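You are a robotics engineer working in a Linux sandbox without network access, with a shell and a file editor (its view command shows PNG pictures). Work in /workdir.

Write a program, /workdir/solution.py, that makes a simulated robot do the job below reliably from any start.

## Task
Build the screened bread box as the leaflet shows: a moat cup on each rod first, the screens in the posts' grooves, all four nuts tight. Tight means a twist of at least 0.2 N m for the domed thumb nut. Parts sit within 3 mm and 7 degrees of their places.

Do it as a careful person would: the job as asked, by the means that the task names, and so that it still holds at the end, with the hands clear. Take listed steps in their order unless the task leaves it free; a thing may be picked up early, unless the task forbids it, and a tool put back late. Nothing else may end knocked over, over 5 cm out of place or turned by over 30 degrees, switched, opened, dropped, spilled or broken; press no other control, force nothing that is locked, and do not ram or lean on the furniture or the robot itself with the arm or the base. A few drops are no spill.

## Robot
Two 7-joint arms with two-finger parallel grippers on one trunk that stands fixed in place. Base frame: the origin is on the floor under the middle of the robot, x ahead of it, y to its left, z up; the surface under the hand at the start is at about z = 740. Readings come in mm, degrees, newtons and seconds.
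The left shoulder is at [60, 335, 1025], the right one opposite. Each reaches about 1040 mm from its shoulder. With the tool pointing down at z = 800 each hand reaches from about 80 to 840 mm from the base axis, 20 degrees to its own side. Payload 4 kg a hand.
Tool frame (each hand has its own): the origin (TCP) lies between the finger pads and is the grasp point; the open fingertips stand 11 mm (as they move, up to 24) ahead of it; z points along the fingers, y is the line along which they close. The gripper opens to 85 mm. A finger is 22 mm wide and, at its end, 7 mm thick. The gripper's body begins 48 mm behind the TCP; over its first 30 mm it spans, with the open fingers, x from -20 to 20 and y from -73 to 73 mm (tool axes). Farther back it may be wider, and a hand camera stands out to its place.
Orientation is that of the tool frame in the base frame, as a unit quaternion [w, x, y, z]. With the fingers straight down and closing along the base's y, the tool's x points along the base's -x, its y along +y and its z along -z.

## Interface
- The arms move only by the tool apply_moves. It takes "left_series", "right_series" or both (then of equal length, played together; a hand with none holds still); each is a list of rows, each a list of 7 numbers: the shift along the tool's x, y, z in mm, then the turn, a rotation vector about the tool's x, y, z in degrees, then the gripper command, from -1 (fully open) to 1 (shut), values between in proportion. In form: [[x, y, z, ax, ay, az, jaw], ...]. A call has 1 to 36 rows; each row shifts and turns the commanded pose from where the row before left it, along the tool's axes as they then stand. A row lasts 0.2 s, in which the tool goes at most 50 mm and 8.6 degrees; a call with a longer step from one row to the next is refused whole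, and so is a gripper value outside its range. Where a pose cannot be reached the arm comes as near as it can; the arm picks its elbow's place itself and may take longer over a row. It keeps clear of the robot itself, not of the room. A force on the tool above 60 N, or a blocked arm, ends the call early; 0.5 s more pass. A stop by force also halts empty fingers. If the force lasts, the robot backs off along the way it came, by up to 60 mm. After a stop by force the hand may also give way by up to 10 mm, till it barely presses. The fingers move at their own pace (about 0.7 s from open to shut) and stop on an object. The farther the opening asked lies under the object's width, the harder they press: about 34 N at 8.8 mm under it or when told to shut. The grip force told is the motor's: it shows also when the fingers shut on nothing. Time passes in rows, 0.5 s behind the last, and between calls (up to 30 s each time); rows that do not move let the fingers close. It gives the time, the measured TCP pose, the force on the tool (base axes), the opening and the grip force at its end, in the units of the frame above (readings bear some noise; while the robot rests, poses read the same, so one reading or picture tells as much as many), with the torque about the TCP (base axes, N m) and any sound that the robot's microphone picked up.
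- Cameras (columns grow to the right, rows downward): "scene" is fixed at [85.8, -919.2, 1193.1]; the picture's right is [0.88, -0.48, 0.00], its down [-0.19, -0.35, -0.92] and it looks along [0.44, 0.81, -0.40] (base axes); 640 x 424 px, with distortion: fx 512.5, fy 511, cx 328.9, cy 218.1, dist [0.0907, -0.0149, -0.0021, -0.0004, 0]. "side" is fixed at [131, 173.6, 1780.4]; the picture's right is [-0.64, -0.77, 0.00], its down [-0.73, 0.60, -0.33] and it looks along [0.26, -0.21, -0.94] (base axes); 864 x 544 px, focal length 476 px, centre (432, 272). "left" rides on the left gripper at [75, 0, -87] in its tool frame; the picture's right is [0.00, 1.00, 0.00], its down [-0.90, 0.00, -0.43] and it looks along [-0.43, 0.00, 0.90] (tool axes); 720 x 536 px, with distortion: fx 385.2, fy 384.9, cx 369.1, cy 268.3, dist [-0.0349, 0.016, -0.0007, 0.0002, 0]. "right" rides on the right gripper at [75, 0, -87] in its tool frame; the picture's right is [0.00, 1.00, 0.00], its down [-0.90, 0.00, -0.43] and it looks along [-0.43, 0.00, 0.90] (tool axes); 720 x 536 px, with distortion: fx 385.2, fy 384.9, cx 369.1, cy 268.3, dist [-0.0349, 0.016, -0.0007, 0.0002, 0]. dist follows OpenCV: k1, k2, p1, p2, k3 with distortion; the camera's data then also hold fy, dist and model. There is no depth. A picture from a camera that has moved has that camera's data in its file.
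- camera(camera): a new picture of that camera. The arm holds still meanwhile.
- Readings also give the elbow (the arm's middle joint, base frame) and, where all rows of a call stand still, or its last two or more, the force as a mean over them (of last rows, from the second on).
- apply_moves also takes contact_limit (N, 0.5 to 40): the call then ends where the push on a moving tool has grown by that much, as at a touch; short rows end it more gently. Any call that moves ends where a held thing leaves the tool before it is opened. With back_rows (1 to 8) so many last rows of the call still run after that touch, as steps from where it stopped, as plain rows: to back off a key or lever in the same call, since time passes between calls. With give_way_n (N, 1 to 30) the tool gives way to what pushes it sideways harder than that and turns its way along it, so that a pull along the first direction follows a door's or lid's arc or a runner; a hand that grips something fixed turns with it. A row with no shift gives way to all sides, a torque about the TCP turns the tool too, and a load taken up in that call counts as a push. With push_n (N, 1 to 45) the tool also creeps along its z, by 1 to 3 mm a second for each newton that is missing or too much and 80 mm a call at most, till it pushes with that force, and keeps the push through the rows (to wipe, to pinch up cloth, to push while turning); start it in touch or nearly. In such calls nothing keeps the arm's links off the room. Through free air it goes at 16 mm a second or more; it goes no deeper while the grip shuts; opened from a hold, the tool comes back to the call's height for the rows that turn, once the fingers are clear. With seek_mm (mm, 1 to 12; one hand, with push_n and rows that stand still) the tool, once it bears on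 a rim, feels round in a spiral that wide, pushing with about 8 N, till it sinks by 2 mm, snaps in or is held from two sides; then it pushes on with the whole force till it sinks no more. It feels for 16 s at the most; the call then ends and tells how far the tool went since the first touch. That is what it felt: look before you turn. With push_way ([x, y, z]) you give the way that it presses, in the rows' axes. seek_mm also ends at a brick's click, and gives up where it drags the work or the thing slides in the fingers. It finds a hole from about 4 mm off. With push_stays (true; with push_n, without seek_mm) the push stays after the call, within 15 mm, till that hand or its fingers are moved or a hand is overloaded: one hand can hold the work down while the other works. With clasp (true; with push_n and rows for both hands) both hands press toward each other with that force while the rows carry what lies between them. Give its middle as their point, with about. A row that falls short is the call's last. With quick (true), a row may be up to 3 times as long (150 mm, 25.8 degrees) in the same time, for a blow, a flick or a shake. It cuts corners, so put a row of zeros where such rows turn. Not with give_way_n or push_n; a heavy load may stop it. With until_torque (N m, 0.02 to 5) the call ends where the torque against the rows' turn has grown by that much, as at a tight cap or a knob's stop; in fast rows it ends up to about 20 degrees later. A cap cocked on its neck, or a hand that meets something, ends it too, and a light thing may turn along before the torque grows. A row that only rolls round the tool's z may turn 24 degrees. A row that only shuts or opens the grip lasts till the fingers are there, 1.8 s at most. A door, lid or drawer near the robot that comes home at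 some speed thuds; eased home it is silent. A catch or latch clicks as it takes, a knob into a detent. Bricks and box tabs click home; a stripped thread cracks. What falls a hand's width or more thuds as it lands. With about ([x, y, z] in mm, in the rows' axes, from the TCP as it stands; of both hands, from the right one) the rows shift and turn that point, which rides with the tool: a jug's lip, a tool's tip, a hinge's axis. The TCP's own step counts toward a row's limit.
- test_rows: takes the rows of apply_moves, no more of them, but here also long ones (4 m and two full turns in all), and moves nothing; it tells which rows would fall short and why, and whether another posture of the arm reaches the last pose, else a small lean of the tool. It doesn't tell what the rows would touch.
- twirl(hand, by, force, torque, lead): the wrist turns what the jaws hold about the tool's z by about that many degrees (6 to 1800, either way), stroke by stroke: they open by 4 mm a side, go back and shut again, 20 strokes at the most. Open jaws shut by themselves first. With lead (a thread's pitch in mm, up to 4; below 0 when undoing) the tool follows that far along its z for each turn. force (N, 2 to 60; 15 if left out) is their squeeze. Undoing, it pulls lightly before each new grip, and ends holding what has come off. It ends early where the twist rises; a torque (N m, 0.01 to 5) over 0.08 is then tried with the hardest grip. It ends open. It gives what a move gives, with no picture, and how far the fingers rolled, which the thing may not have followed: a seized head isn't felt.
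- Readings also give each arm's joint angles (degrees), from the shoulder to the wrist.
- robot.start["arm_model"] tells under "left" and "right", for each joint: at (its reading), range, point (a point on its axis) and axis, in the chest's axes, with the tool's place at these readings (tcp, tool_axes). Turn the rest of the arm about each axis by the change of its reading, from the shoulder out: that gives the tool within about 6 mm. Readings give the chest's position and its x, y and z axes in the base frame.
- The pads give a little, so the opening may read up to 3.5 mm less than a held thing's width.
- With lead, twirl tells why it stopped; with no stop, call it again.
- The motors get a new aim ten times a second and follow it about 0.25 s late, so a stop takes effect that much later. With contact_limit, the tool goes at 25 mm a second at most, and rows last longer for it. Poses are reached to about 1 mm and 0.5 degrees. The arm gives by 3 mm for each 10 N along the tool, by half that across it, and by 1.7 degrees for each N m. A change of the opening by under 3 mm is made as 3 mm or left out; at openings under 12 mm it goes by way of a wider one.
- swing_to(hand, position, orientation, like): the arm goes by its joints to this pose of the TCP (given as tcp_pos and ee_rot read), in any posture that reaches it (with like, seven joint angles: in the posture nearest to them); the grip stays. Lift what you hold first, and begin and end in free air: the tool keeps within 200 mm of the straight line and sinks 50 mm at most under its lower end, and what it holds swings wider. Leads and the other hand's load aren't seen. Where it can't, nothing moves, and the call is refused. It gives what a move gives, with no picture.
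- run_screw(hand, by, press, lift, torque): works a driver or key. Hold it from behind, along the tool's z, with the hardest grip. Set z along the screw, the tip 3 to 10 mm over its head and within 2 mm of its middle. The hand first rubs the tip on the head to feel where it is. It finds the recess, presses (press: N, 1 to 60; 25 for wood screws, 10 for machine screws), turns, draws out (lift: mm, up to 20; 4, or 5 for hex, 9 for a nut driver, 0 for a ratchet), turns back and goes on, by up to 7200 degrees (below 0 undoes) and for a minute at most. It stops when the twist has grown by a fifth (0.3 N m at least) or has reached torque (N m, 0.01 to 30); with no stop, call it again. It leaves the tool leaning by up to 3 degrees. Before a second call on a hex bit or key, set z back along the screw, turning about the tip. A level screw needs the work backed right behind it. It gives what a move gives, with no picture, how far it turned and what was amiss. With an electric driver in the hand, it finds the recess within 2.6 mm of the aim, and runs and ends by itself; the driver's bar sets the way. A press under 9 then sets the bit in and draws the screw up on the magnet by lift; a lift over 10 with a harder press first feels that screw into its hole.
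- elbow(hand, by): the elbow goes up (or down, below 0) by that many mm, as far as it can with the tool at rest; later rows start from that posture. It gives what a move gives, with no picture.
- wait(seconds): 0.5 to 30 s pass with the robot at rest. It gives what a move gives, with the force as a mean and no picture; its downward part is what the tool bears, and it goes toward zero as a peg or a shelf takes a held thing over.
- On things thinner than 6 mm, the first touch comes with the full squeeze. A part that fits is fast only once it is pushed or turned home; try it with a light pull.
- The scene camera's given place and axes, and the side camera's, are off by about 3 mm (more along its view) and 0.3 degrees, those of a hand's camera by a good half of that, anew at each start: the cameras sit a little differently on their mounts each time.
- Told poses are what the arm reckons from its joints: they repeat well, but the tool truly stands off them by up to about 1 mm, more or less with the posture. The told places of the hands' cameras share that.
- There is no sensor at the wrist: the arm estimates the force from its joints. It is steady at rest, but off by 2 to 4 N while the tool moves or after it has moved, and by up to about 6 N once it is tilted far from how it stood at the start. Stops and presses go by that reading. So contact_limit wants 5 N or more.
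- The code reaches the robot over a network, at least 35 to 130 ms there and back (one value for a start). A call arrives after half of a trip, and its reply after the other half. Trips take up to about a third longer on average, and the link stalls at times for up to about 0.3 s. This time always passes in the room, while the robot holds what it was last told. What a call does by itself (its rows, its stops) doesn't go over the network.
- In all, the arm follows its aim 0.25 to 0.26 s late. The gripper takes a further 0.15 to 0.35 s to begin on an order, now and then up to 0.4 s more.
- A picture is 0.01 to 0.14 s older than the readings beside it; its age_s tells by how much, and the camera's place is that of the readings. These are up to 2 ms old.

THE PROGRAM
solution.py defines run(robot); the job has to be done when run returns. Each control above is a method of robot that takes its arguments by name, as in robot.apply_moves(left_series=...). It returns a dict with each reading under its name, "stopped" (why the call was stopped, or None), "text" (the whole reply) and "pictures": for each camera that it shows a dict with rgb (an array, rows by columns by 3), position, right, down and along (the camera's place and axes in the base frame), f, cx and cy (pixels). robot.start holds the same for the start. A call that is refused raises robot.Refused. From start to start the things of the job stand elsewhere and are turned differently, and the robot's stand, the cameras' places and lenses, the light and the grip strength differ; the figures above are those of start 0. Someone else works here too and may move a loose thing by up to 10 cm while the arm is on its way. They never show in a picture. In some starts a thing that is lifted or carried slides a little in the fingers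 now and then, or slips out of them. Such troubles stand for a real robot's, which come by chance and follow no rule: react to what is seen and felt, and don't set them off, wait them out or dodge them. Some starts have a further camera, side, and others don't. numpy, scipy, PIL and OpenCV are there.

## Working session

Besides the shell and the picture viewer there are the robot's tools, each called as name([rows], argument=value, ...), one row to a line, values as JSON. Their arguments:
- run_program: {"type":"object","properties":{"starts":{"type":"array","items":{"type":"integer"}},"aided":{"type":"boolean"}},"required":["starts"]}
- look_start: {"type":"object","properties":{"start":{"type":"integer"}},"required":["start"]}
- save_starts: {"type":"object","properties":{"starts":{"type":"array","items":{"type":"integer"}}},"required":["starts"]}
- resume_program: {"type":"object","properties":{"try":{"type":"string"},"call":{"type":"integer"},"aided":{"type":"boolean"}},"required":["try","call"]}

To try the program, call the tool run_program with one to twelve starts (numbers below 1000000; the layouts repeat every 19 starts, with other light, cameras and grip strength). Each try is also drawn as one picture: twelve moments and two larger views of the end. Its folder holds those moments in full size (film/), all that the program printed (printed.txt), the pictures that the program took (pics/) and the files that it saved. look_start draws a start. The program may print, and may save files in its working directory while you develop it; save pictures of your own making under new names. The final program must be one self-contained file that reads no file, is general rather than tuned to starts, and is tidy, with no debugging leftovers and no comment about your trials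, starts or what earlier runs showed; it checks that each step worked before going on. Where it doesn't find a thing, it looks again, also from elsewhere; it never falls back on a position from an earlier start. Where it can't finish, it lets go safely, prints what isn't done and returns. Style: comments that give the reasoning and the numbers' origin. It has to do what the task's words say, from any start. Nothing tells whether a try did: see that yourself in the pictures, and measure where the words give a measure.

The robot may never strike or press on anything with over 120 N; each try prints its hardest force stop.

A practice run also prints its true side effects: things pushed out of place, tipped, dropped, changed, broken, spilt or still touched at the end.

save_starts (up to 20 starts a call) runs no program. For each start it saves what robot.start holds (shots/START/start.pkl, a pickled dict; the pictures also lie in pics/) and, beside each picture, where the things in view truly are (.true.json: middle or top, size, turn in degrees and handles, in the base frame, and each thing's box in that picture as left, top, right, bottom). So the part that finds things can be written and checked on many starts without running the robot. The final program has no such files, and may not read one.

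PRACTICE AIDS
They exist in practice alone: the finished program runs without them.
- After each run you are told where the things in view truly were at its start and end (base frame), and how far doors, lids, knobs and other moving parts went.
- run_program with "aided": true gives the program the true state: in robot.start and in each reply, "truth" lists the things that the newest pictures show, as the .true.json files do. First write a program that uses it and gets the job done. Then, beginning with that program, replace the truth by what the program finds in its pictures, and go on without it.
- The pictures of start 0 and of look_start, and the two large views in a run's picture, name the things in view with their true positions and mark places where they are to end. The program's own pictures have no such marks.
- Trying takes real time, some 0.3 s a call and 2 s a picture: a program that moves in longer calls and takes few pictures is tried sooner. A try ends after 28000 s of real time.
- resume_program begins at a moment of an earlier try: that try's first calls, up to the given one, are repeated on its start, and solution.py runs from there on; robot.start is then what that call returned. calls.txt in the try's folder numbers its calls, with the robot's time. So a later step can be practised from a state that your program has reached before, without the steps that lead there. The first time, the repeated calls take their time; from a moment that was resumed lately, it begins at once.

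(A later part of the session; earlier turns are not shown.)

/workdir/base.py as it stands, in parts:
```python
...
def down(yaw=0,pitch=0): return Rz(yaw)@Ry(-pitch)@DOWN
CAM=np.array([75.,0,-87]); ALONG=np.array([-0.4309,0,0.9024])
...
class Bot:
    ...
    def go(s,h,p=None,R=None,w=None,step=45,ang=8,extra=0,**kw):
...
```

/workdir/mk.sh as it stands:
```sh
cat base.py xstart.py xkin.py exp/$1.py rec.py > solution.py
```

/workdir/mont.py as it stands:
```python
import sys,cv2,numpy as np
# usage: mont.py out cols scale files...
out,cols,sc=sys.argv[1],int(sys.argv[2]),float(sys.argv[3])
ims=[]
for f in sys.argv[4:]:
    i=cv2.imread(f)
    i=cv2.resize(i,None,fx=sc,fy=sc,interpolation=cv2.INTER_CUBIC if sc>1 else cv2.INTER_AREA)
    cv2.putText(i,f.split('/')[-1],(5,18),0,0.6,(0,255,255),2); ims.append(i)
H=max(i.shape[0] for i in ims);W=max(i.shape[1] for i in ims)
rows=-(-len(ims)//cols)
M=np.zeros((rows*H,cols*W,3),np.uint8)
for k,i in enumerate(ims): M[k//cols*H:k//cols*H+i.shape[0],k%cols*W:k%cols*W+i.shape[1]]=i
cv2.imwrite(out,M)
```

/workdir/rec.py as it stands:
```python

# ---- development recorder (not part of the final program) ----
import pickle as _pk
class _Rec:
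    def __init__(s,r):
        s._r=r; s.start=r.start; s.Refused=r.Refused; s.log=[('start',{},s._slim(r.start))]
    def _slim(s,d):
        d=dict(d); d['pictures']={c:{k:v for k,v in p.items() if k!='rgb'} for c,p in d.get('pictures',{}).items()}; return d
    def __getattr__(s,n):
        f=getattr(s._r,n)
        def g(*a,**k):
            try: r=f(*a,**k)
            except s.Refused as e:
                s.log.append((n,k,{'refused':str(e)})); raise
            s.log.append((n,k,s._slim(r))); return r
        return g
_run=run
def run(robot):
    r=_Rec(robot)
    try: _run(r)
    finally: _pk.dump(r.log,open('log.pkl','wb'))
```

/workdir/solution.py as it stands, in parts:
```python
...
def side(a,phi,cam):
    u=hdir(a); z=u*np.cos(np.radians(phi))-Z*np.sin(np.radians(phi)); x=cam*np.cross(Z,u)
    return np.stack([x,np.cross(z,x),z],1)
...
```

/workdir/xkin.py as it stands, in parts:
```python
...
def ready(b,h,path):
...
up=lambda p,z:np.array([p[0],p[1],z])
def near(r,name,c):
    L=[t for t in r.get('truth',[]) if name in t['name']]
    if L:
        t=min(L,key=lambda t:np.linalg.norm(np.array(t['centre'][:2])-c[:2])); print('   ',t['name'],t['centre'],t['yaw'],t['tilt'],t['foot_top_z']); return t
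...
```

View /workdir/v1.png

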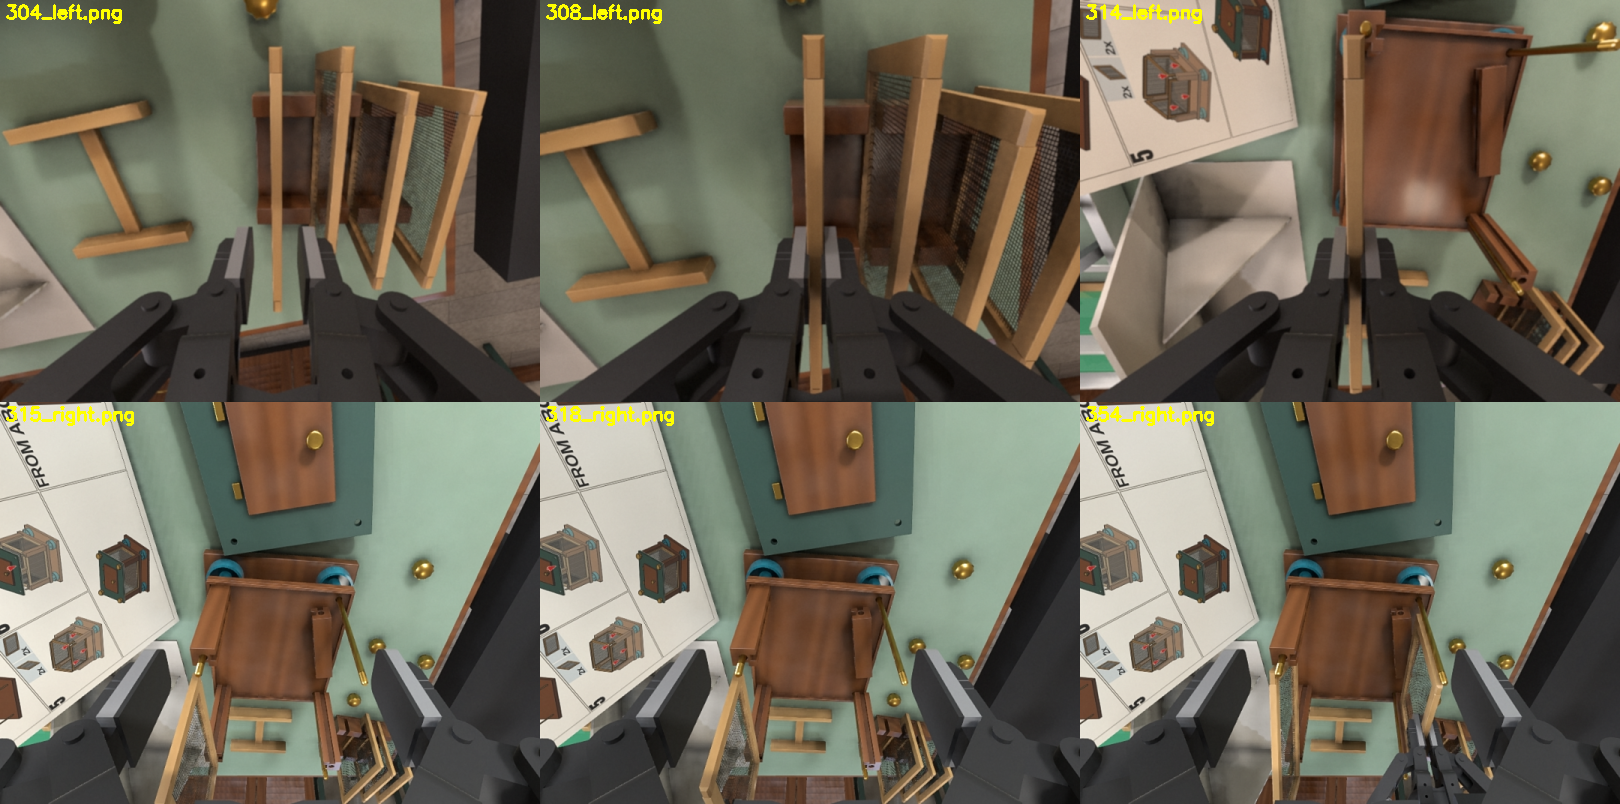

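View /workdir/runs/016_start0/film.png

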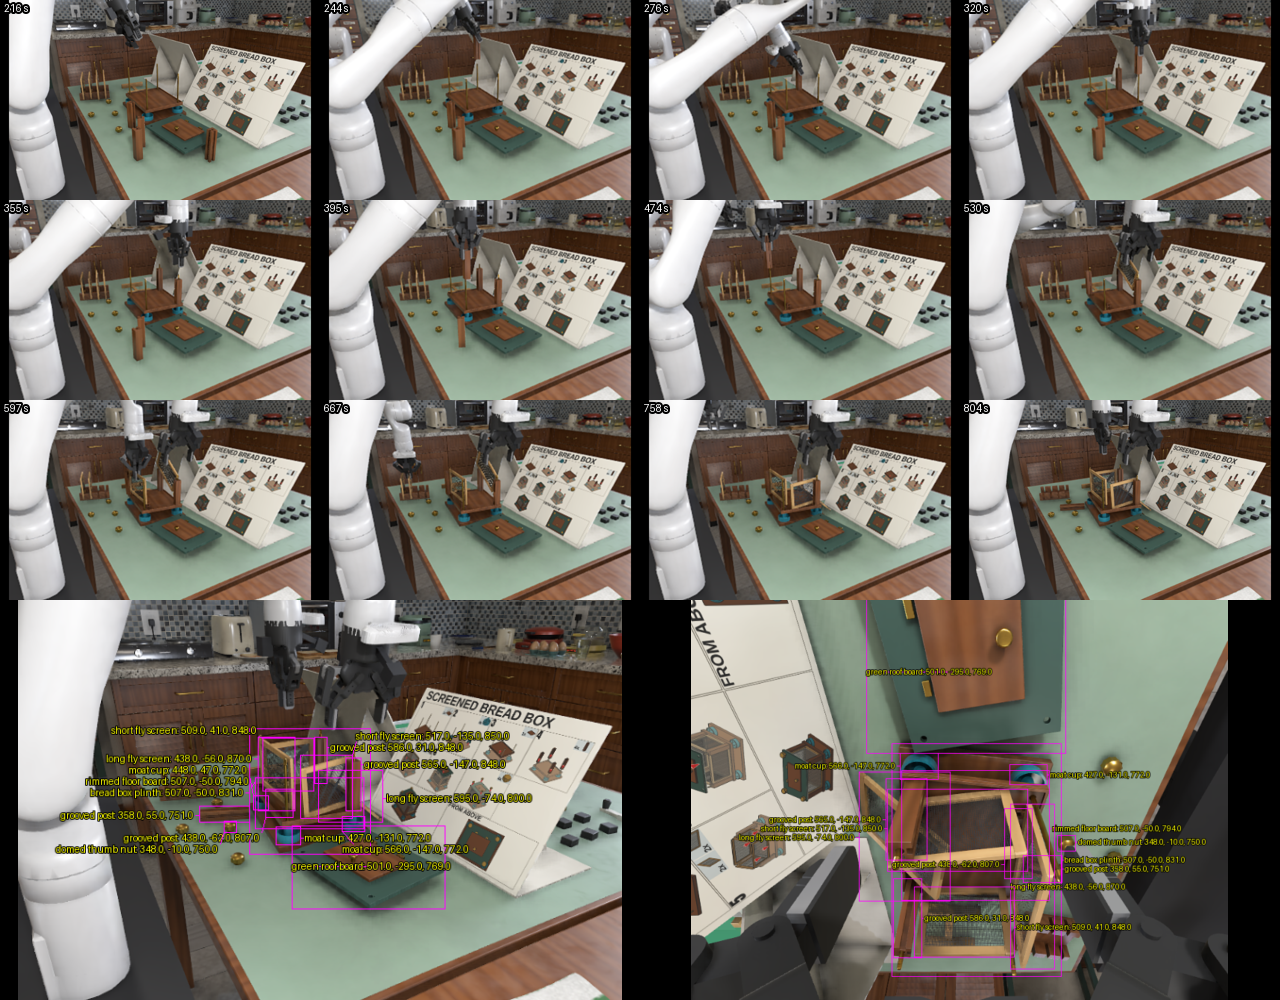

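```bash
cd /workdir && cat > exp/nut.py <<'E'
def run(robot):
    b=Bot(robot); h='left'; c=np.array([348,-10,740.]); rod=np.array([440,50,921.])
    b.go('right',[400,-450,1080])
    R=down(180,0); p=up(c,765); q=up(rod,946)
    b.go(h,up(b.cmd[h][0],1080))
    ready(b,h,[(up(p,1080),R),(p,R),(up(p,1000),R),(q,R)])
    b.go(h,p+60*Z,w=42); robot.camera(camera=h); b.go(h,p,step=5,contact_limit=8); robot.camera(camera=h)
    b.go(h,w=0); near(robot.camera(camera=h),'nut',c)
    b.go(h,up(p,1000)); b.go(h,up(q,1000)); b.go(h,q+8*Z,step=10)
    R2=down(-270,40); ready(b,'right',[(np.array([440,-70,960])-R2@CAM,R2)][:0]+[(np.array([400,-230,1100]),R2)]); b.go('right',np.array([440,-130,985])-R2@CAM+[-50,0,0],R2)
    def show():
        near(robot.camera(camera='right'),'nut',rod)
    show(); robot.camera(camera=h)
    b.go(h,q-16*Z,step=2,contact_limit=6); show()
    for k in range(4):
        r=b.last=robot.twirl(hand=h,by=360,force=15,torque=0.3,lead=1.0)
        print({k:v for k,v in r.items() if not k.startswith(('right','chest')) and k not in('text','truth','pictures','left_elbow','left_mean force')})
        show()
E
bash mk.sh nut
```

```text
(no output)
```

run_program(starts=[0], aided=true)

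```text
start 0: the program ran to its end; ended at 165 s after 26 calls; force stops 0; side effects: none; picture: runs/017_start0/film.png
truly, at the start (base frame, mm): bread box plinth middle [510.0, -40.0, 831.0], turned -90.0 degrees; rimmed floor board middle [541.0, 231.0, 768.0], turned -94.0 degrees; green roof board middle [501.0, -295.0, 769.0], turned -81.0 degrees; moat cup middle [293.0, -211.0, 756.0], turned -91.0 degrees; grooved post middle [371.0, -141.0, 792.0], turned -62.0 degrees; moat cup middle [285.0, -281.0, 756.0], turned -95.0 degrees; grooved post middle [354.0, -276.0, 792.0], turned 65.0 degrees; moat cup middle [300.0, -391.0, 756.0], turned -90.0 degrees; grooved post middle [315.0, -335.0, 792.0], turned 7.0 degrees; moat cup middle [355.0, -477.0, 756.0], turned 70.0 degrees; grooved post middle [504.0, -446.0, 792.0], turned -178.0 degrees; long fly screen middle [383.0, 245.0, 798.0], turned -105.0 degrees; long fly screen middle [350.0, 254.0, 798.0], turned -105.0 degrees; short fly screen middle [317.0, 263.0, 798.0], turned -105.0 degrees; short fly screen middle [284.0, 271.0, 798.0], turned -105.0 degrees; domed thumb nut middle [348.0, -10.0, 750.0], turned -51.0 degrees
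truly, at the end (base frame, mm): bread box plinth middle [509.0, -38.0, 831.0], turned -91.0 degrees; rimmed floor board middle [541.0, 231.0, 768.0], turned -94.0 degrees; green roof board middle [501.0, -295.0, 769.0], turned -81.0 degrees; moat cup middle [293.0, -211.0, 756.0], turned -91.0 degrees; grooved post middle [371.0, -141.0, 792.0], turned -62.0 degrees; moat cup middle [285.0, -281.0, 756.0], turned -95.0 degrees; grooved post middle [354.0, -276.0, 792.0], turned 65.0 degrees; moat cup middle [300.0, -391.0, 756.0], turned -90.0 degrees; grooved post middle [315.0, -335.0, 792.0], turned 7.0 degrees; moat cup middle [355.0, -477.0, 756.0], turned 70.0 degrees; grooved post middle [504.0, -446.0, 792.0], turned -178.0 degrees; long fly screen middle [383.0, 245.0, 798.0], turned -105.0 degrees; long fly screen middle [350.0, 254.0, 798.0], turned -105.0 degrees; short fly screen middle [317.0, 263.0, 798.0], turned -105.0 degrees; short fly screen middle [284.0, 271.0, 798.0], turned -105.0 degrees; domed thumb nut middle [440.0, 53.0, 921.0], turned -52.0 degrees
.23] F [0.6, -0.4, 1.6] w 25.9
    domed thumb nut [348.0, -10.0, 750.0] -51.0 0 [740.0, 760.0]
l [ 348.  -10. 1000.] e [-0.4 -0.1  0.7] [-0.11  0.23 -0.23] F [-0.2, -1.3, -0.9] w 25.9
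l [ 440.   50. 1000.] e [ 0.7 -0.1  0.3] [-0.11  0.34 -0.23] F [-1.1, -0.8, 1.5] w 25.9
l [440.  50. 954.] e [ 0.1 -0.1  0.2] [ 0.    0.23 -0.23] F [1.0, -0.4, 1.0] w 25.9
r [ 400. -230. 1100.] e [-0.4 -0.6 -0.1] [ 0.2   0.21 -0.1 ] F [-1.6, -1.0, -1.1] w 85.1
margin 99.0 [[-70.0, 47.0, -104.0, 100.0, 12.0, 70.0, -122.0], [-70.0, 47.0, -104.0, 100.0, 12.0, 70.0, -122.0]]
r [390.  -16.6 966.6] e [-0.3  0.  -0.1] [0.2  0.25 0.26] F [-2.0, -0.5, -0.2] w 85.1
    domed thumb nut [440.0, 50.0, 939.0] -51.0 0 [929.0, 949.0]
STOP : the force on the tool changed by as muc l [440.  50. 930.] e [ 0.2  0.2 10.1] [-0.11  0.23 -0.23] F [0.7, -1.2, 2.1] w 25.9
    domed thumb nut [440.0, 50.0, 925.0] -51.0 0 [915.0, 935.0]
{'stopped': None, 'clock': 67.6, 'left_tcp_pos': [440.0, 50.7, 939.3], 'left_ee_rot': [0.003, 0.002, 1.0, 0.0], 'left_force': [0.0, -1.3, 0.9], 'left_ft_torque': [0.09, 0.08, 0.05], 'left_width': 38.9, 'left_grasp_force': 0.2, 'left_joint angles': [-0.8, 45.1, -68.1, 89.6, 43.3, 74.9, 107.0], 'fingers rolled': 360.0, 'strokes': 3}
    domed thumb nut [440.0, 51.0, 924.0] -51.0 0 [914.0, 934.0]
{'stopped': None, 'clock': 100.0, 'left_tcp_pos': [439.8, 51.3, 939.1], 'left_ee_rot': [0.003, -0.002, 1.0, -0.003], 'left_force': [-0.1, -1.5, -0.2], 'left_ft_torque': [0.21, 0.0, 0.07], 'left_width': 38.9, 'left_grasp_force': 0.0, 'left_joint angles': [3.2, 38.7, -55.5, 90.0, 33.5, 68.8, 114.8], 'fingers rolled': 360.0, 'strokes': 3}
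    domed thumb nut [440.0, 51.0, 923.0] -51.0 0 [913.0, 933.0]
{'stopped': None, 'clock': 132.4, 'left_tcp_pos': [439.7, 52.2, 938.0], 'left_ee_rot': [0.002, 0.002, 1.0, -0.006], 'left_force': [0.7, -1.7, 0.9], 'left_ft_torque': [0.27, 0.15, 0.03], 'left_width': 38.9, 'left_grasp_force': 0.1, 'left_joint angles': [5.2, 36.5, -50.4, 90.4, 29.6, 66.6, 118.5], 'fingers rolled': 360.0, 'strokes': 3}
    domed thumb nut [440.0, 52.0, 922.0] -52.0 0 [912.0, 932.0]
{'stopped': None, 'clock': 165.4, 'left_tcp_pos': [439.4, 52.8, 936.9], 'left_ee_rot': [0.0, 0.004, 1.0, -0.009], 'left_force': [0.3, -1.2, -0.9], 'left_ft_torque': [0.1, 0.1, 0.11], 'left_width': 38.9, 'left_grasp_force': 0.1, 'left_joint angles': [4.0, 37.2, -52.2, 90.7, 30.7, 66.7, 117.9], 'fingers rolled': 360.0, 'strokes': 3}
    domed thumb nut [440.0, 53.0, 921.0] -52.0 0 [911.0, 931.0]
```

```bash
cd /workdir && d=$(ls -d runs/*_start0 | tail -1); sed -n 5,24p $d/printed.txt | cut -c1-700; python mont.py v1.png 3 0.75 $(ls $d/pics/*left.png | sed -n '2p;4,5p') $(ls $d/pics/*right.png | sed -n '2,3p;$p')
```

```text
l [348. -10. 825.] e [ 0.  -0.5  0.2] [-0.11  0.23 -0.23] F [0.2, -1.4, 0.8] w 41.4
l [348. -10. 765.] e [-0.4  0.2 -0.7] [-0.11  0.23 -0.23] F [0.8, -0.4, 2.1] w 41.4
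l [348. -10. 765.] e [-0.2  0.2  0.3] [-0.11  0.23 -0.23] F [0.6, -0.4, 1.6] w 25.9
    domed thumb nut [348.0, -10.0, 750.0] -51.0 0 [740.0, 760.0]
l [ 348.  -10. 1000.] e [-0.4 -0.1  0.7] [-0.11  0.23 -0.23] F [-0.2, -1.3, -0.9] w 25.9
l [ 440.   50. 1000.] e [ 0.7 -0.1  0.3] [-0.11  0.34 -0.23] F [-1.1, -0.8, 1.5] w 25.9
l [440.  50. 954.] e [ 0.1 -0.1  0.2] [ 0.    0.23 -0.23] F [1.0, -0.4, 1.0] w 25.9
r [ 400. -230. 1100.] e [-0.4 -0.6 -0.1] [ 0.2   0.21 -0.1 ] F [-1.6, -1.0, -1.1] w 85.1
margin 99.0 [[-70.0, 47.0, -104.0, 100.0, 12.0, 70.0, -122.0], [-70.0, 47.0, -104.0, 100.0, 12.0, 70.0, -122.0]]
r [390.  -16.6 966.6] e [-0.3  0.  -0.1] [0.2  0.25 0.26] F [-2.0, -0.5, -0.2] w 85.1
    domed thumb nut [440.0, 50.0, 939.0] -51.0 0 [929.0, 949.0]
STOP : the force on the tool changed by as muc l [440.  50. 930.] e [ 0.2  0.2 10.1] [-0.11  0.23 -0.23] F [0.7, -1.2, 2.1] w 25.9
    domed thumb nut [440.0, 50.0, 925.0] -51.0 0 [915.0, 935.0]
{'stopped': None, 'clock': 67.6, 'left_tcp_pos': [440.0, 50.7, 939.3], 'left_ee_rot': [0.003, 0.002, 1.0, 0.0], 'left_force': [0.0, -1.3, 0.9], 'left_ft_torque': [0.09, 0.08, 0.05], 'left_width': 38.9, 'left_grasp_force': 0.2, 'left_joint angles': [-0.8, 45.1, -68.1, 89.6, 43.3, 74.9, 107.0], 'fingers rolled': 360.0, 'strokes': 3}
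    domed thumb nut [440.0, 51.0, 924.0] -51.0 0 [914.0, 934.0]
{'stopped': None, 'clock': 100.0, 'left_tcp_pos': [439.8, 51.3, 939.1], 'left_ee_rot': [0.003, -0.002, 1.0, -0.003], 'left_force': [-0.1, -1.5, -0.2], 'left_ft_torque': [0.21, 0.0, 0.07], 'left_width': 38.9, 'left_grasp_force': 0.0, 'left_joint angles': [3.2, 38.7, -55.5, 90.0, 33.5, 68.8, 114.8], 'fingers rolled': 360.0, 'strokes': 3}
    domed thumb nut [440.0, 51.0, 923.0] -51.0 0 [913.0, 933.0]
{'stopped': None, 'clock': 132.4, 'left_tcp_pos': [439.7, 52.2, 938.0], 'left_ee_rot': [0.002, 0.002, 1.0, -0.006], 'left_force': [0.7, -1.7, 0.9], 'left_ft_torque': [0.27, 0.15, 0.03], 'left_width': 38.9, 'left_grasp_force': 0.1, 'left_joint angles': [5.2, 36.5, -50.4, 90.4, 29.6, 66.6, 118.5], 'fingers rolled': 360.0, 'strokes': 3}
    domed thumb nut [440.0, 52.0, 922.0] -52.0 0 [912.0, 932.0]
{'stopped': None, 'clock': 165.4, 'left_tcp_pos': [439.4, 52.8, 936.9], 'left_ee_rot': [0.0, 0.004, 1.0, -0.009], 'left_force': [0.3, -1.2, -0.9], 'left_ft_torque': [0.1, 0.1, 0.11], 'left_width': 38.9, 'left_grasp_force': 0.1, 'left_joint angles': [4.0, 37.2, -52.2, 90.7, 30.7, 66.7, 117.9], 'fingers rolled': 360.0, 'strokes': 3}
```

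View /workdir/v1.png

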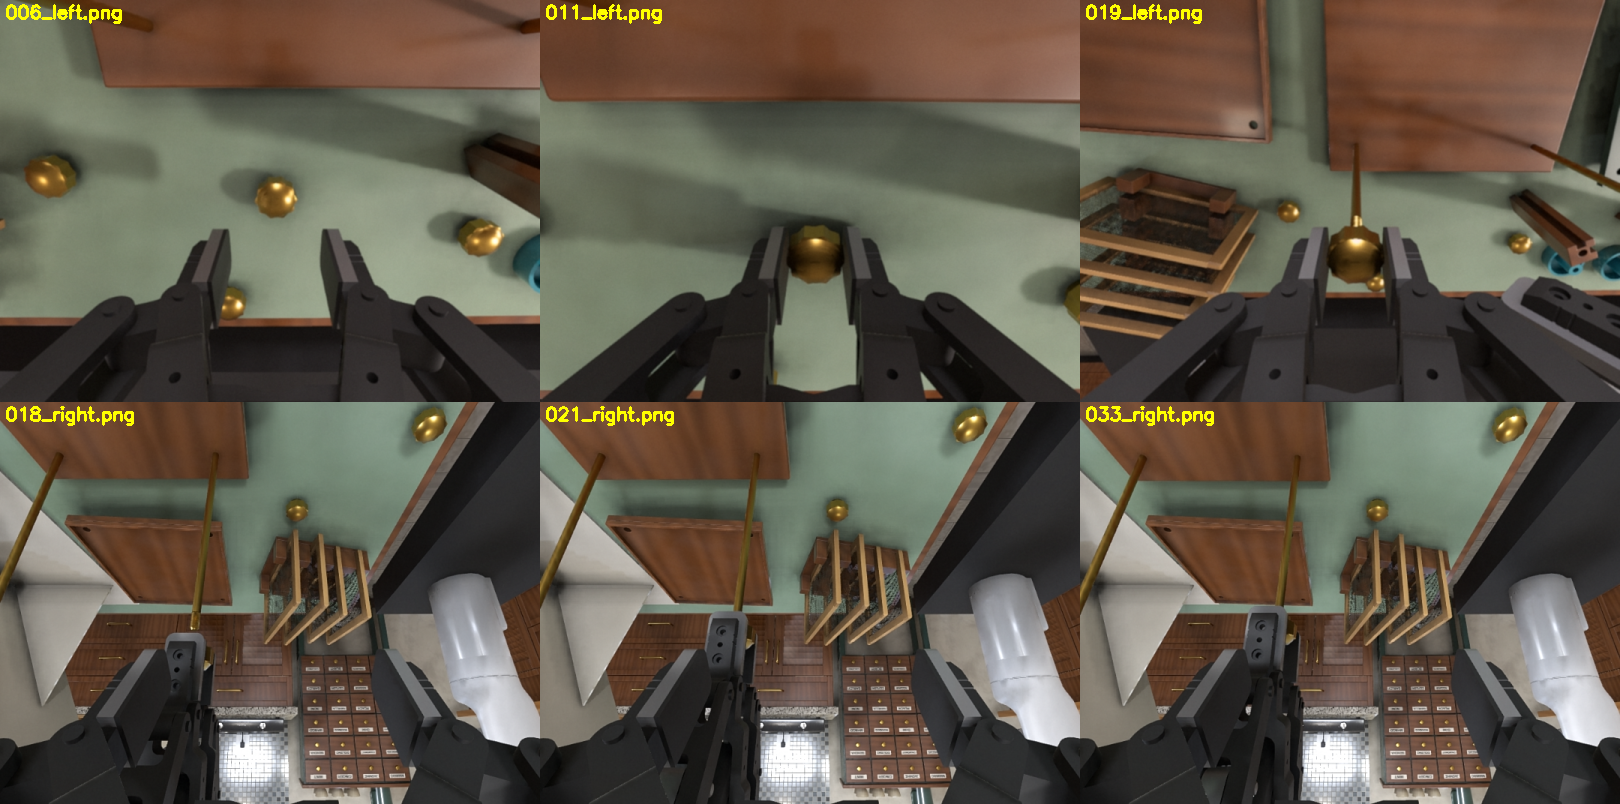

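```bash
mkdir -p /workdir/src && cd /workdir && cat > src/a_geo.py <<'E'
"""Builds the screened bread box: cups, floor, posts, screens, roof, nuts.

Lengths are in mm and angles in degrees, in the base frame unless a comment says otherwise.
Every part goes the same way: find it, plan grip and path, look again from close by, take it,
line it up with its seat as both hand cameras see it, feel it down, let go, and look at the result.
"""
import itertools

import cv2
import numpy as np
from scipy.spatial.transform import Rotation

X, Y, Z = np.eye(3)


class Trouble(Exception):
    """A step did not work out; the text says what was seen or felt."""


# ------------------------------------------------------------------ poses (4 x 4 matrices)

def shift(x=0.0, y=0.0, z=0.0):
    pose = np.eye(4)
    pose[:3, 3] = x, y, z
    return pose


def turn(axis, degrees=1.0):
    """The rotation by the rotation vector axis * degrees."""
    pose = np.eye(4)
    pose[:3, :3] = Rotation.from_rotvec(np.radians(np.multiply(axis, degrees))).as_matrix()
    return pose


def frame(origin, x, z):
    """The pose at origin whose z axis is z and whose x axis is as near to x as can be."""
    z = unit(z)
    y = unit(np.cross(z, x))
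    pose = shift(*origin)
    pose[:3, :3] = np.column_stack([np.cross(y, z), y, z])
    return pose


def unit(v):
    return v / np.maximum(np.linalg.norm(v, axis=-1, keepdims=True), 1e-9)


def inv(pose):
    return np.linalg.inv(pose)


def moved(pose, points):
    return points @ pose[:3, :3].T + pose[:3, 3]


def upright(position, yaw):
    return shift(*position) @ turn(Z, yaw)


def downward(yaw, lean=0.0):
    """The tool pointing down, then leaning so that it points toward the bearing yaw.
    With a lean above 0 the hand camera is on the low side."""
    return turn(Z, yaw) @ turn(Y, 180 - lean)


def yaw_of(pose):
    return np.degrees(np.arctan2(pose[1, 0], pose[0, 0]))


def tilt_of(pose):
    return np.degrees(np.arccos(np.clip(pose[2, 2], -1, 1)))


def wrap(angle, period=360):
    return (angle + period / 2) % period - period / 2


def at_height(pose, z):
    return shift(z=z - pose[2, 3]) @ pose


def difference(pose, other):
    """The shift and the rotation vector (base axes) that lead from other to pose."""
    spin = Rotation.from_matrix(pose[:3, :3] @ other[:3, :3].T).as_rotvec(degrees=True)
    return np.r_[pose[:3, 3] - other[:3, 3], spin]


def nudged(pose, change):
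    """The reverse of difference: pose, shifted and turned about its own origin."""
    result = turn(change[3:]) @ pose
    result[:3, 3] = pose[:3, 3] + change[:3]
    return result


def steps(start, end, mm, degrees):
    """Poses on the straight way from start to end, at most mm and degrees apart."""
    change = difference(end, start)
    count = int(max(np.linalg.norm(change[:3]) / mm, np.linalg.norm(change[3:]) / degrees)) + 1
    return [nudged(start, change * k / count) for k in range(1, count + 1)]


# ------------------------------------------------------------------ boxes
# A box is a 5 x 3 array: its middle, its three axes and its half sizes.

def box(x, y, z):
    """The box that spans the given ranges; a single number stands for plus and minus it."""
    ranges = np.array([(-r, r) if np.isscalar(r) else r for r in (x, y, z)], float)
    return np.vstack([ranges.mean(1), np.eye(3), abs(ranges[:, 1] - ranges[:, 0]) / 2])


def beam(a, b, half_width, half_depth):
    """The box along the line from a to b."""
    a, b = np.asarray(a, float), np.asarray(b, float)
    along = unit(b - a)
    across = unit(np.cross(along, np.cross(X + 1e-3 * Y, along)))
    size = np.broadcast_arrays(half_width, half_depth, np.linalg.norm(b - a, axis=-1) / 2)
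    return np.stack([(a + b) / 2, across, np.cross(along, across), along, np.stack(size, -1)], -2)


def placed(poses, boxes):
    """The boxes carried to a pose, or to each of many."""
    poses, boxes = np.asarray(poses)[..., None, :, :], np.asarray(boxes)
    result = boxes @ np.swapaxes(poses[..., :3, :3], -1, -2)
    result[..., 0, :] += poses[..., :3, 3]
    result[..., 4, :] = boxes[:, 4]
    return result


def clearance(moving, fixed, cap=40.0):
    """For each set of boxes in moving, the least gap to a fixed box (separating axis test)."""
    flat = moving.reshape(-1, 5, 3)
    local = np.einsum('kij,nkj->nki', fixed[:, 1:4], flat[:, None, 0] - fixed[:, 0])
    apart = np.linalg.norm(np.maximum(abs(local) - fixed[:, 4], 0), axis=2)
    i, k = np.nonzero(apart - np.linalg.norm(flat[:, 4], axis=1)[:, None] < cap)
    a, b = flat[i], fixed[k]
    crossed = np.cross(a[:, 1:4, None], b[:, None, 1:4]).reshape(-1, 9, 3)
    axes = np.concatenate([a[:, 1:4], b[:, 1:4], unit(crossed)], 1)
    gap = abs(axes @ (a[:, 0] - b[:, 0])[..., None])
    for each in a, b:
        gap -= abs(axes @ each[:, 1:4].transpose(0, 2, 1)) @ each[:, 4, :, None]
    least = np.full(len(flat), cap)
    np.minimum.at(least, i, gap.max((1, 2), initial=-cap))
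    return least.reshape(moving.shape[:-2]).min(-1)


def hidden(eye, points, boxes):
    """Which points have a box between themselves and the eye. The boxes count as a little
    smaller than they are, so that none hides the edges on its own near side."""
    start = np.einsum('kij,kj->ki', boxes[:, 1:4], eye - boxes[:, 0])
    way = np.einsum('kij,nj->nki', boxes[:, 1:4], points - eye) + 1e-9
    half = np.copysign(np.maximum(boxes[:, 4] - 0.15, 0), way)
    enter, leave = ((-half - start) / way).max(2), ((half - start) / way).min(2)
    return ((enter < leave) & (enter < 1) & (leave > 0.1)).any(1)
E
cat > src/c_arm.py <<'E'


# ------------------------------------------------------------------ the robot

CAMERA = frame((75, 0, -87), Y, np.array([-0.4309, 0, 0.9024]))   # in the tool frame, as told
HOME = np.array([-25.0, 12, 0, 80, 0, 88, 0])   # joints: hand high, drawn in, off to its own side
FULL_OPENING = 85.0
TRUNK = box((-200, 110), 230, (0, 1000))


def fingertip(opening):
    """How far the fingertips stand ahead of the TCP. They swing on 57 mm links: the told
    11 mm when open, 24 mm when nearly shut."""
    return np.sqrt(57 ** 2 - (opening / 2 - 5.4) ** 2) - 32.7


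def finger_boxes(opening):
    tip, half = fingertip(opening), opening / 2
    boxes = []
    for s in 1, -1:
        boxes += [box(11, (s * half, s * (half + 7)), (tip - 37, tip)),
                  box(11, (s * half, s * (half + 12)), (tip - 37, tip - 8))]
    return np.array(boxes)


def hand_boxes(opening):
    """The hand behind the finger pads: told sizes, and outlines measured in pictures of it."""
    tip, half, knuckle = fingertip(opening), opening / 2, 63 + opening / 8.5
    boxes = [box(20, knuckle, (-78, -48)), box(38, 38, (-170, -78)),       # knuckles, body
             box((62, 100), 16, (-115, -78)), box((38, 75), 16, (-128, -98)),   # camera, bracket
             box((-53, -28), 18, (-120, -78)), box((0, 85), 45, (-170, -133)),  # plug, wrist housing
             box(44, 44, (-350, -170))]
    for s in 1, -1:
        boxes += [box(19, (s * (half + 1), s * (half + 22)), (tip - 56, tip - 37)),
                  beam((0, s * (half + 22), tip - 45), (0, s * (knuckle - 6), -55), 14, 8)]
    return np.array(boxes)


class Chain:
    """The joints of one arm, reckoned for many postures at once."""

    def __init__(self, model, chest):
        self.at = np.array(model['at'], float)
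        self.range = np.array(model['range'], float)
        self.points = moved(chest, np.array(model['point'], float))
        self.axes = unit(np.array(model['axis'], float)) @ chest[:3, :3].T
        x, _, z = np.array(model['tool_axes'], float)
        self.tool = chest @ frame(model['tcp'], x, z)

    def forward(self, joints):
        """The tool's poses, and the points and axes of the joints."""
        angles = np.radians(joints - self.at)[:, :, None, None]
        pose = np.tile(np.eye(4), (len(joints), 1, 1))
        points, axes = np.empty((2, len(joints), 7, 3))
        for k, (point, axis) in enumerate(zip(self.points, self.axes)):
            points[:, k] = pose[:, :3, :3] @ point + pose[:, :3, 3]
            axes[:, k] = pose[:, :3, :3] @ axis
            cross = np.cross(np.eye(3), axis)
            pose[:, :3, :3] = pose[:, :3, :3] @ (np.eye(3) + np.sin(angles[:, k]) * cross
                                                 + (1 - np.cos(angles[:, k])) * (cross @ cross))
            pose[:, :3, 3] = points[:, k] - pose[:, :3, :3] @ point
        return pose @ self.tool, points, axes

    def toward(self, joints, goal, damping=1e-3):
        """One least-motion step toward the goal, which is how the arm's own controller moves,
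        and the miss before it (mm; a radian counts as 300 mm)."""
        pose, points, axes = self.forward(joints)
        spin = Rotation.from_matrix(goal[:3, :3] @ pose[:, :3, :3].transpose(0, 2, 1)).as_rotvec()
        miss = np.concatenate([(goal[:3, 3] - pose[:, :3, 3]) / 300, spin], 1)
        columns = np.concatenate([np.cross(axes, pose[:, None, :3, 3] - points) / 300, axes], 2)
        square = columns.transpose(0, 2, 1) @ columns + damping * np.eye(6)
        step = (columns @ np.linalg.solve(square, miss[..., None]))[..., 0]
        step /= np.maximum(1, 2 * abs(step).max(1, keepdims=True))
        return joints + np.degrees(step), 300 * np.linalg.norm(miss, axis=1)

    def ease(self, joints):
        """Degrees left to the nearest joint limit, or to the upright upper arm, near which
        the shoulder would have to spin."""
        room = np.minimum(joints - self.range[:, 0], self.range[:, 1] - joints).min(-1)
        return np.minimum(room, joints[..., 1] + 3)

    def postures(self, goal):
        """A spread of postures for a pose, with shoulder and wrist bent the same way as at
        home, so that a swing between any two needs no flip."""
        low, high = (-100, 10, -130, 60, -90, 40, -170), (70, 80, 130, 110, 90, 100, 170)
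        joints = np.random.default_rng(0).uniform(low, high, (70, 7))
        for damping in [3e-2] * 10 + [1e-4] * 10:
            joints, miss = self.toward(joints, goal, damping)
        joints = wrap(joints)
        return joints[(miss < 1) & (self.ease(joints) > 3) & (joints[:, 5] > 0) & (abs(joints[:, 0]) < 125)]

    def follow(self, joints, poses):
        """The postures that the arm would pass along the poses, and the least ease on the way."""
        trace, ease = [], self.ease(joints)
        for goal in poses:
            for _ in range(3):
                joints, miss = self.toward(joints, goal)
            ease = np.minimum(ease, np.where(miss < 2, self.ease(joints), -miss))
            trace.append(joints)
        return np.array(trace), ease

    def links(self, joints):
        """Forearm and upper arm (its outer two thirds) as boxes 90 mm thick."""
        _, points, _ = self.forward(joints)
        shoulder, elbow, wrist = points[:, 1], points[:, 3], points[:, 5]
        return np.stack([beam(elbow, wrist, 45, 45), beam((2 * shoulder + elbow) / 3, elbow, 45, 45)], 1)


class Arm:
    """One arm: its readings, its moves and its camera."""

    def __init__(self, robot, name, state):
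        self.robot, self.name, self.state = robot, name, state
        x, _, z = np.array(state['chest axes'], float)
        self.chain = Chain(state['arm_model'][name], frame(state['chest position'], x, z))
        self.side = 1 if name == 'left' else -1
        self.aim = self.pose             # the commanded pose, from which rows are counted
        self.opening = self.width        # the commanded opening
        self.mount = np.eye(4)           # how the camera truly sits, against its told place
        self.other = None

    @property
    def pose(self):
        w, x, y, z = self.state[self.name + '_ee_rot']
        pose = shift(*self.state[self.name + '_tcp_pos'])
        pose[:3, :3] = Rotation.from_quat([x, y, z, w]).as_matrix()
        return pose

    @property
    def joints(self):
        return np.array(self.state[self.name + '_joint angles'], float)

    @property
    def width(self):
        return min(self.state[self.name + '_width'], FULL_OPENING)

    def boxes(self):
        hand = placed(self.pose, np.concatenate([finger_boxes(self.width), hand_boxes(self.width)]))
        return np.concatenate([hand, self.chain.links(self.joints[None])[0]])

    def call(self, control, **arguments):
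        reply = getattr(self.robot, control)(**arguments)
        self.state.update(reply)
        return reply['stopped']

    def move(self, *goals, opening=None, mm=40, degrees=8, touch=None):
        """Goes straight from goal to goal; with touch, only until the push has grown by so many
        newtons. Returns why it stopped early, or None."""
        if opening is not None:
            self.opening = opening
        poses = [self.aim]
        for goal in goals:
            poses += steps(poses[-1], goal, mm, degrees)
        rows = [[*map(float, difference(inv(a) @ b, np.eye(4))), 1 - 2 * float(self.opening) / FULL_OPENING]
                for a, b in zip(poses, poses[1:])]
        limit = {} if touch is None else {'contact_limit': touch}
        for first in range(0, len(rows), 36):
            stopped = self.call('apply_moves', **{self.name + '_series': rows[first:first + 36]}, **limit)
            if stopped:
                self.aim = self.pose
                if 'line' in stopped:    # the commanded pose stays on the rows' line
                    fine = [p for a, b in zip(poses, poses[1:]) for p in steps(a, b, 0.2, 0.2)]
                    self.aim = min(fine, key=lambda p: np.linalg.norm(difference(p, self.aim)))
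                return stopped
        self.aim = poses[-1]
        return None

    def go(self, *goals, **options):
        """A move through free air, which has to arrive."""
        stopped = self.move(*goals, **options)
        miss = difference(self.pose, self.aim)
        if stopped or np.linalg.norm(miss[:3]) > 5 or np.linalg.norm(miss[3:]) > 3:
            self.aim = self.pose
            raise Trouble(f'the {self.name} hand did not arrive: {stopped or miss.round(1)}')

    def grip(self, opening):
        self.move(self.aim, opening=opening)

    def swing(self, joints):
        """Goes by the joints to a posture; in two halves where the whole swing is refused."""
        goal = self.chain.forward(joints[None])[0][0]
        x, y, z, w = map(float, Rotation.from_matrix(goal[:3, :3]).as_quat())
        try:
            stopped = self.call('swing_to', hand=self.name, position=goal[:3, 3].tolist(),
                                orientation=[w, x, y, z], like=joints.tolist())
        except self.robot.Refused as refusal:
            if abs(joints - self.joints).max() < 25:
                raise Trouble(f'the {self.name} arm cannot swing: {refusal}')
            self.swing((self.joints + joints) / 2)
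            return self.swing(joints)
        self.aim = self.pose if stopped else goal
        if stopped:
            raise Trouble(f'the {self.name} arm was stopped in a swing: {stopped}')
E
cat > exp/survey.py <<'E'
VIEWS = [(400, 330, 1150, 0, -10), (400, 60, 1150, 0, -10), (450, 20, 1120, 80, 0),
         (560, 60, 1160, 170, -25), (560, 330, 1160, 180, -25), (500, 400, 1120, 260, 0)]
import time
def run(robot):
    state=dict(robot.start); arms=[Arm(robot,n,state) for n in('left','right')]
    t0=time.time()
    for a in arms:
        p=a.pose; p[:3,3]=min(p[0,3],480),a.side*max(a.side*p[1,3],200),max(p[2,3],1080)
        a.go(at_height(a.pose,max(1030,a.pose[2,3])),p)
    for a in arms:
        a.swing(HOME)
    t1=time.time()
    for a in arms:
        P=[shift(x,a.side*y,z)@downward(a.side*yaw,lean)@shift(*-CAMERA[:3,3]) for x,y,z,yaw,lean in VIEWS]
        q=a.chain.postures(P[0]); fine=[p for u,v in zip(P,P[1:]) for p in steps(u,v,30,6)]
        tr,e=a.chain.follow(q,fine); k=np.argmax(e)
        a.swing(q[k])
        for p in P: a.go(p); robot.camera(camera=a.name)
        d=np.abs(a.joints-tr[-1,k]).max()
        a.swing(HOME)
    print(round(e[k]),round(d),round(t1-t0),round(time.time()-t1),state['clock'])
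E
cat src/a_geo.py src/c_arm.py exp/survey.py rec.py > solution.py
```

```text
(no output)
```

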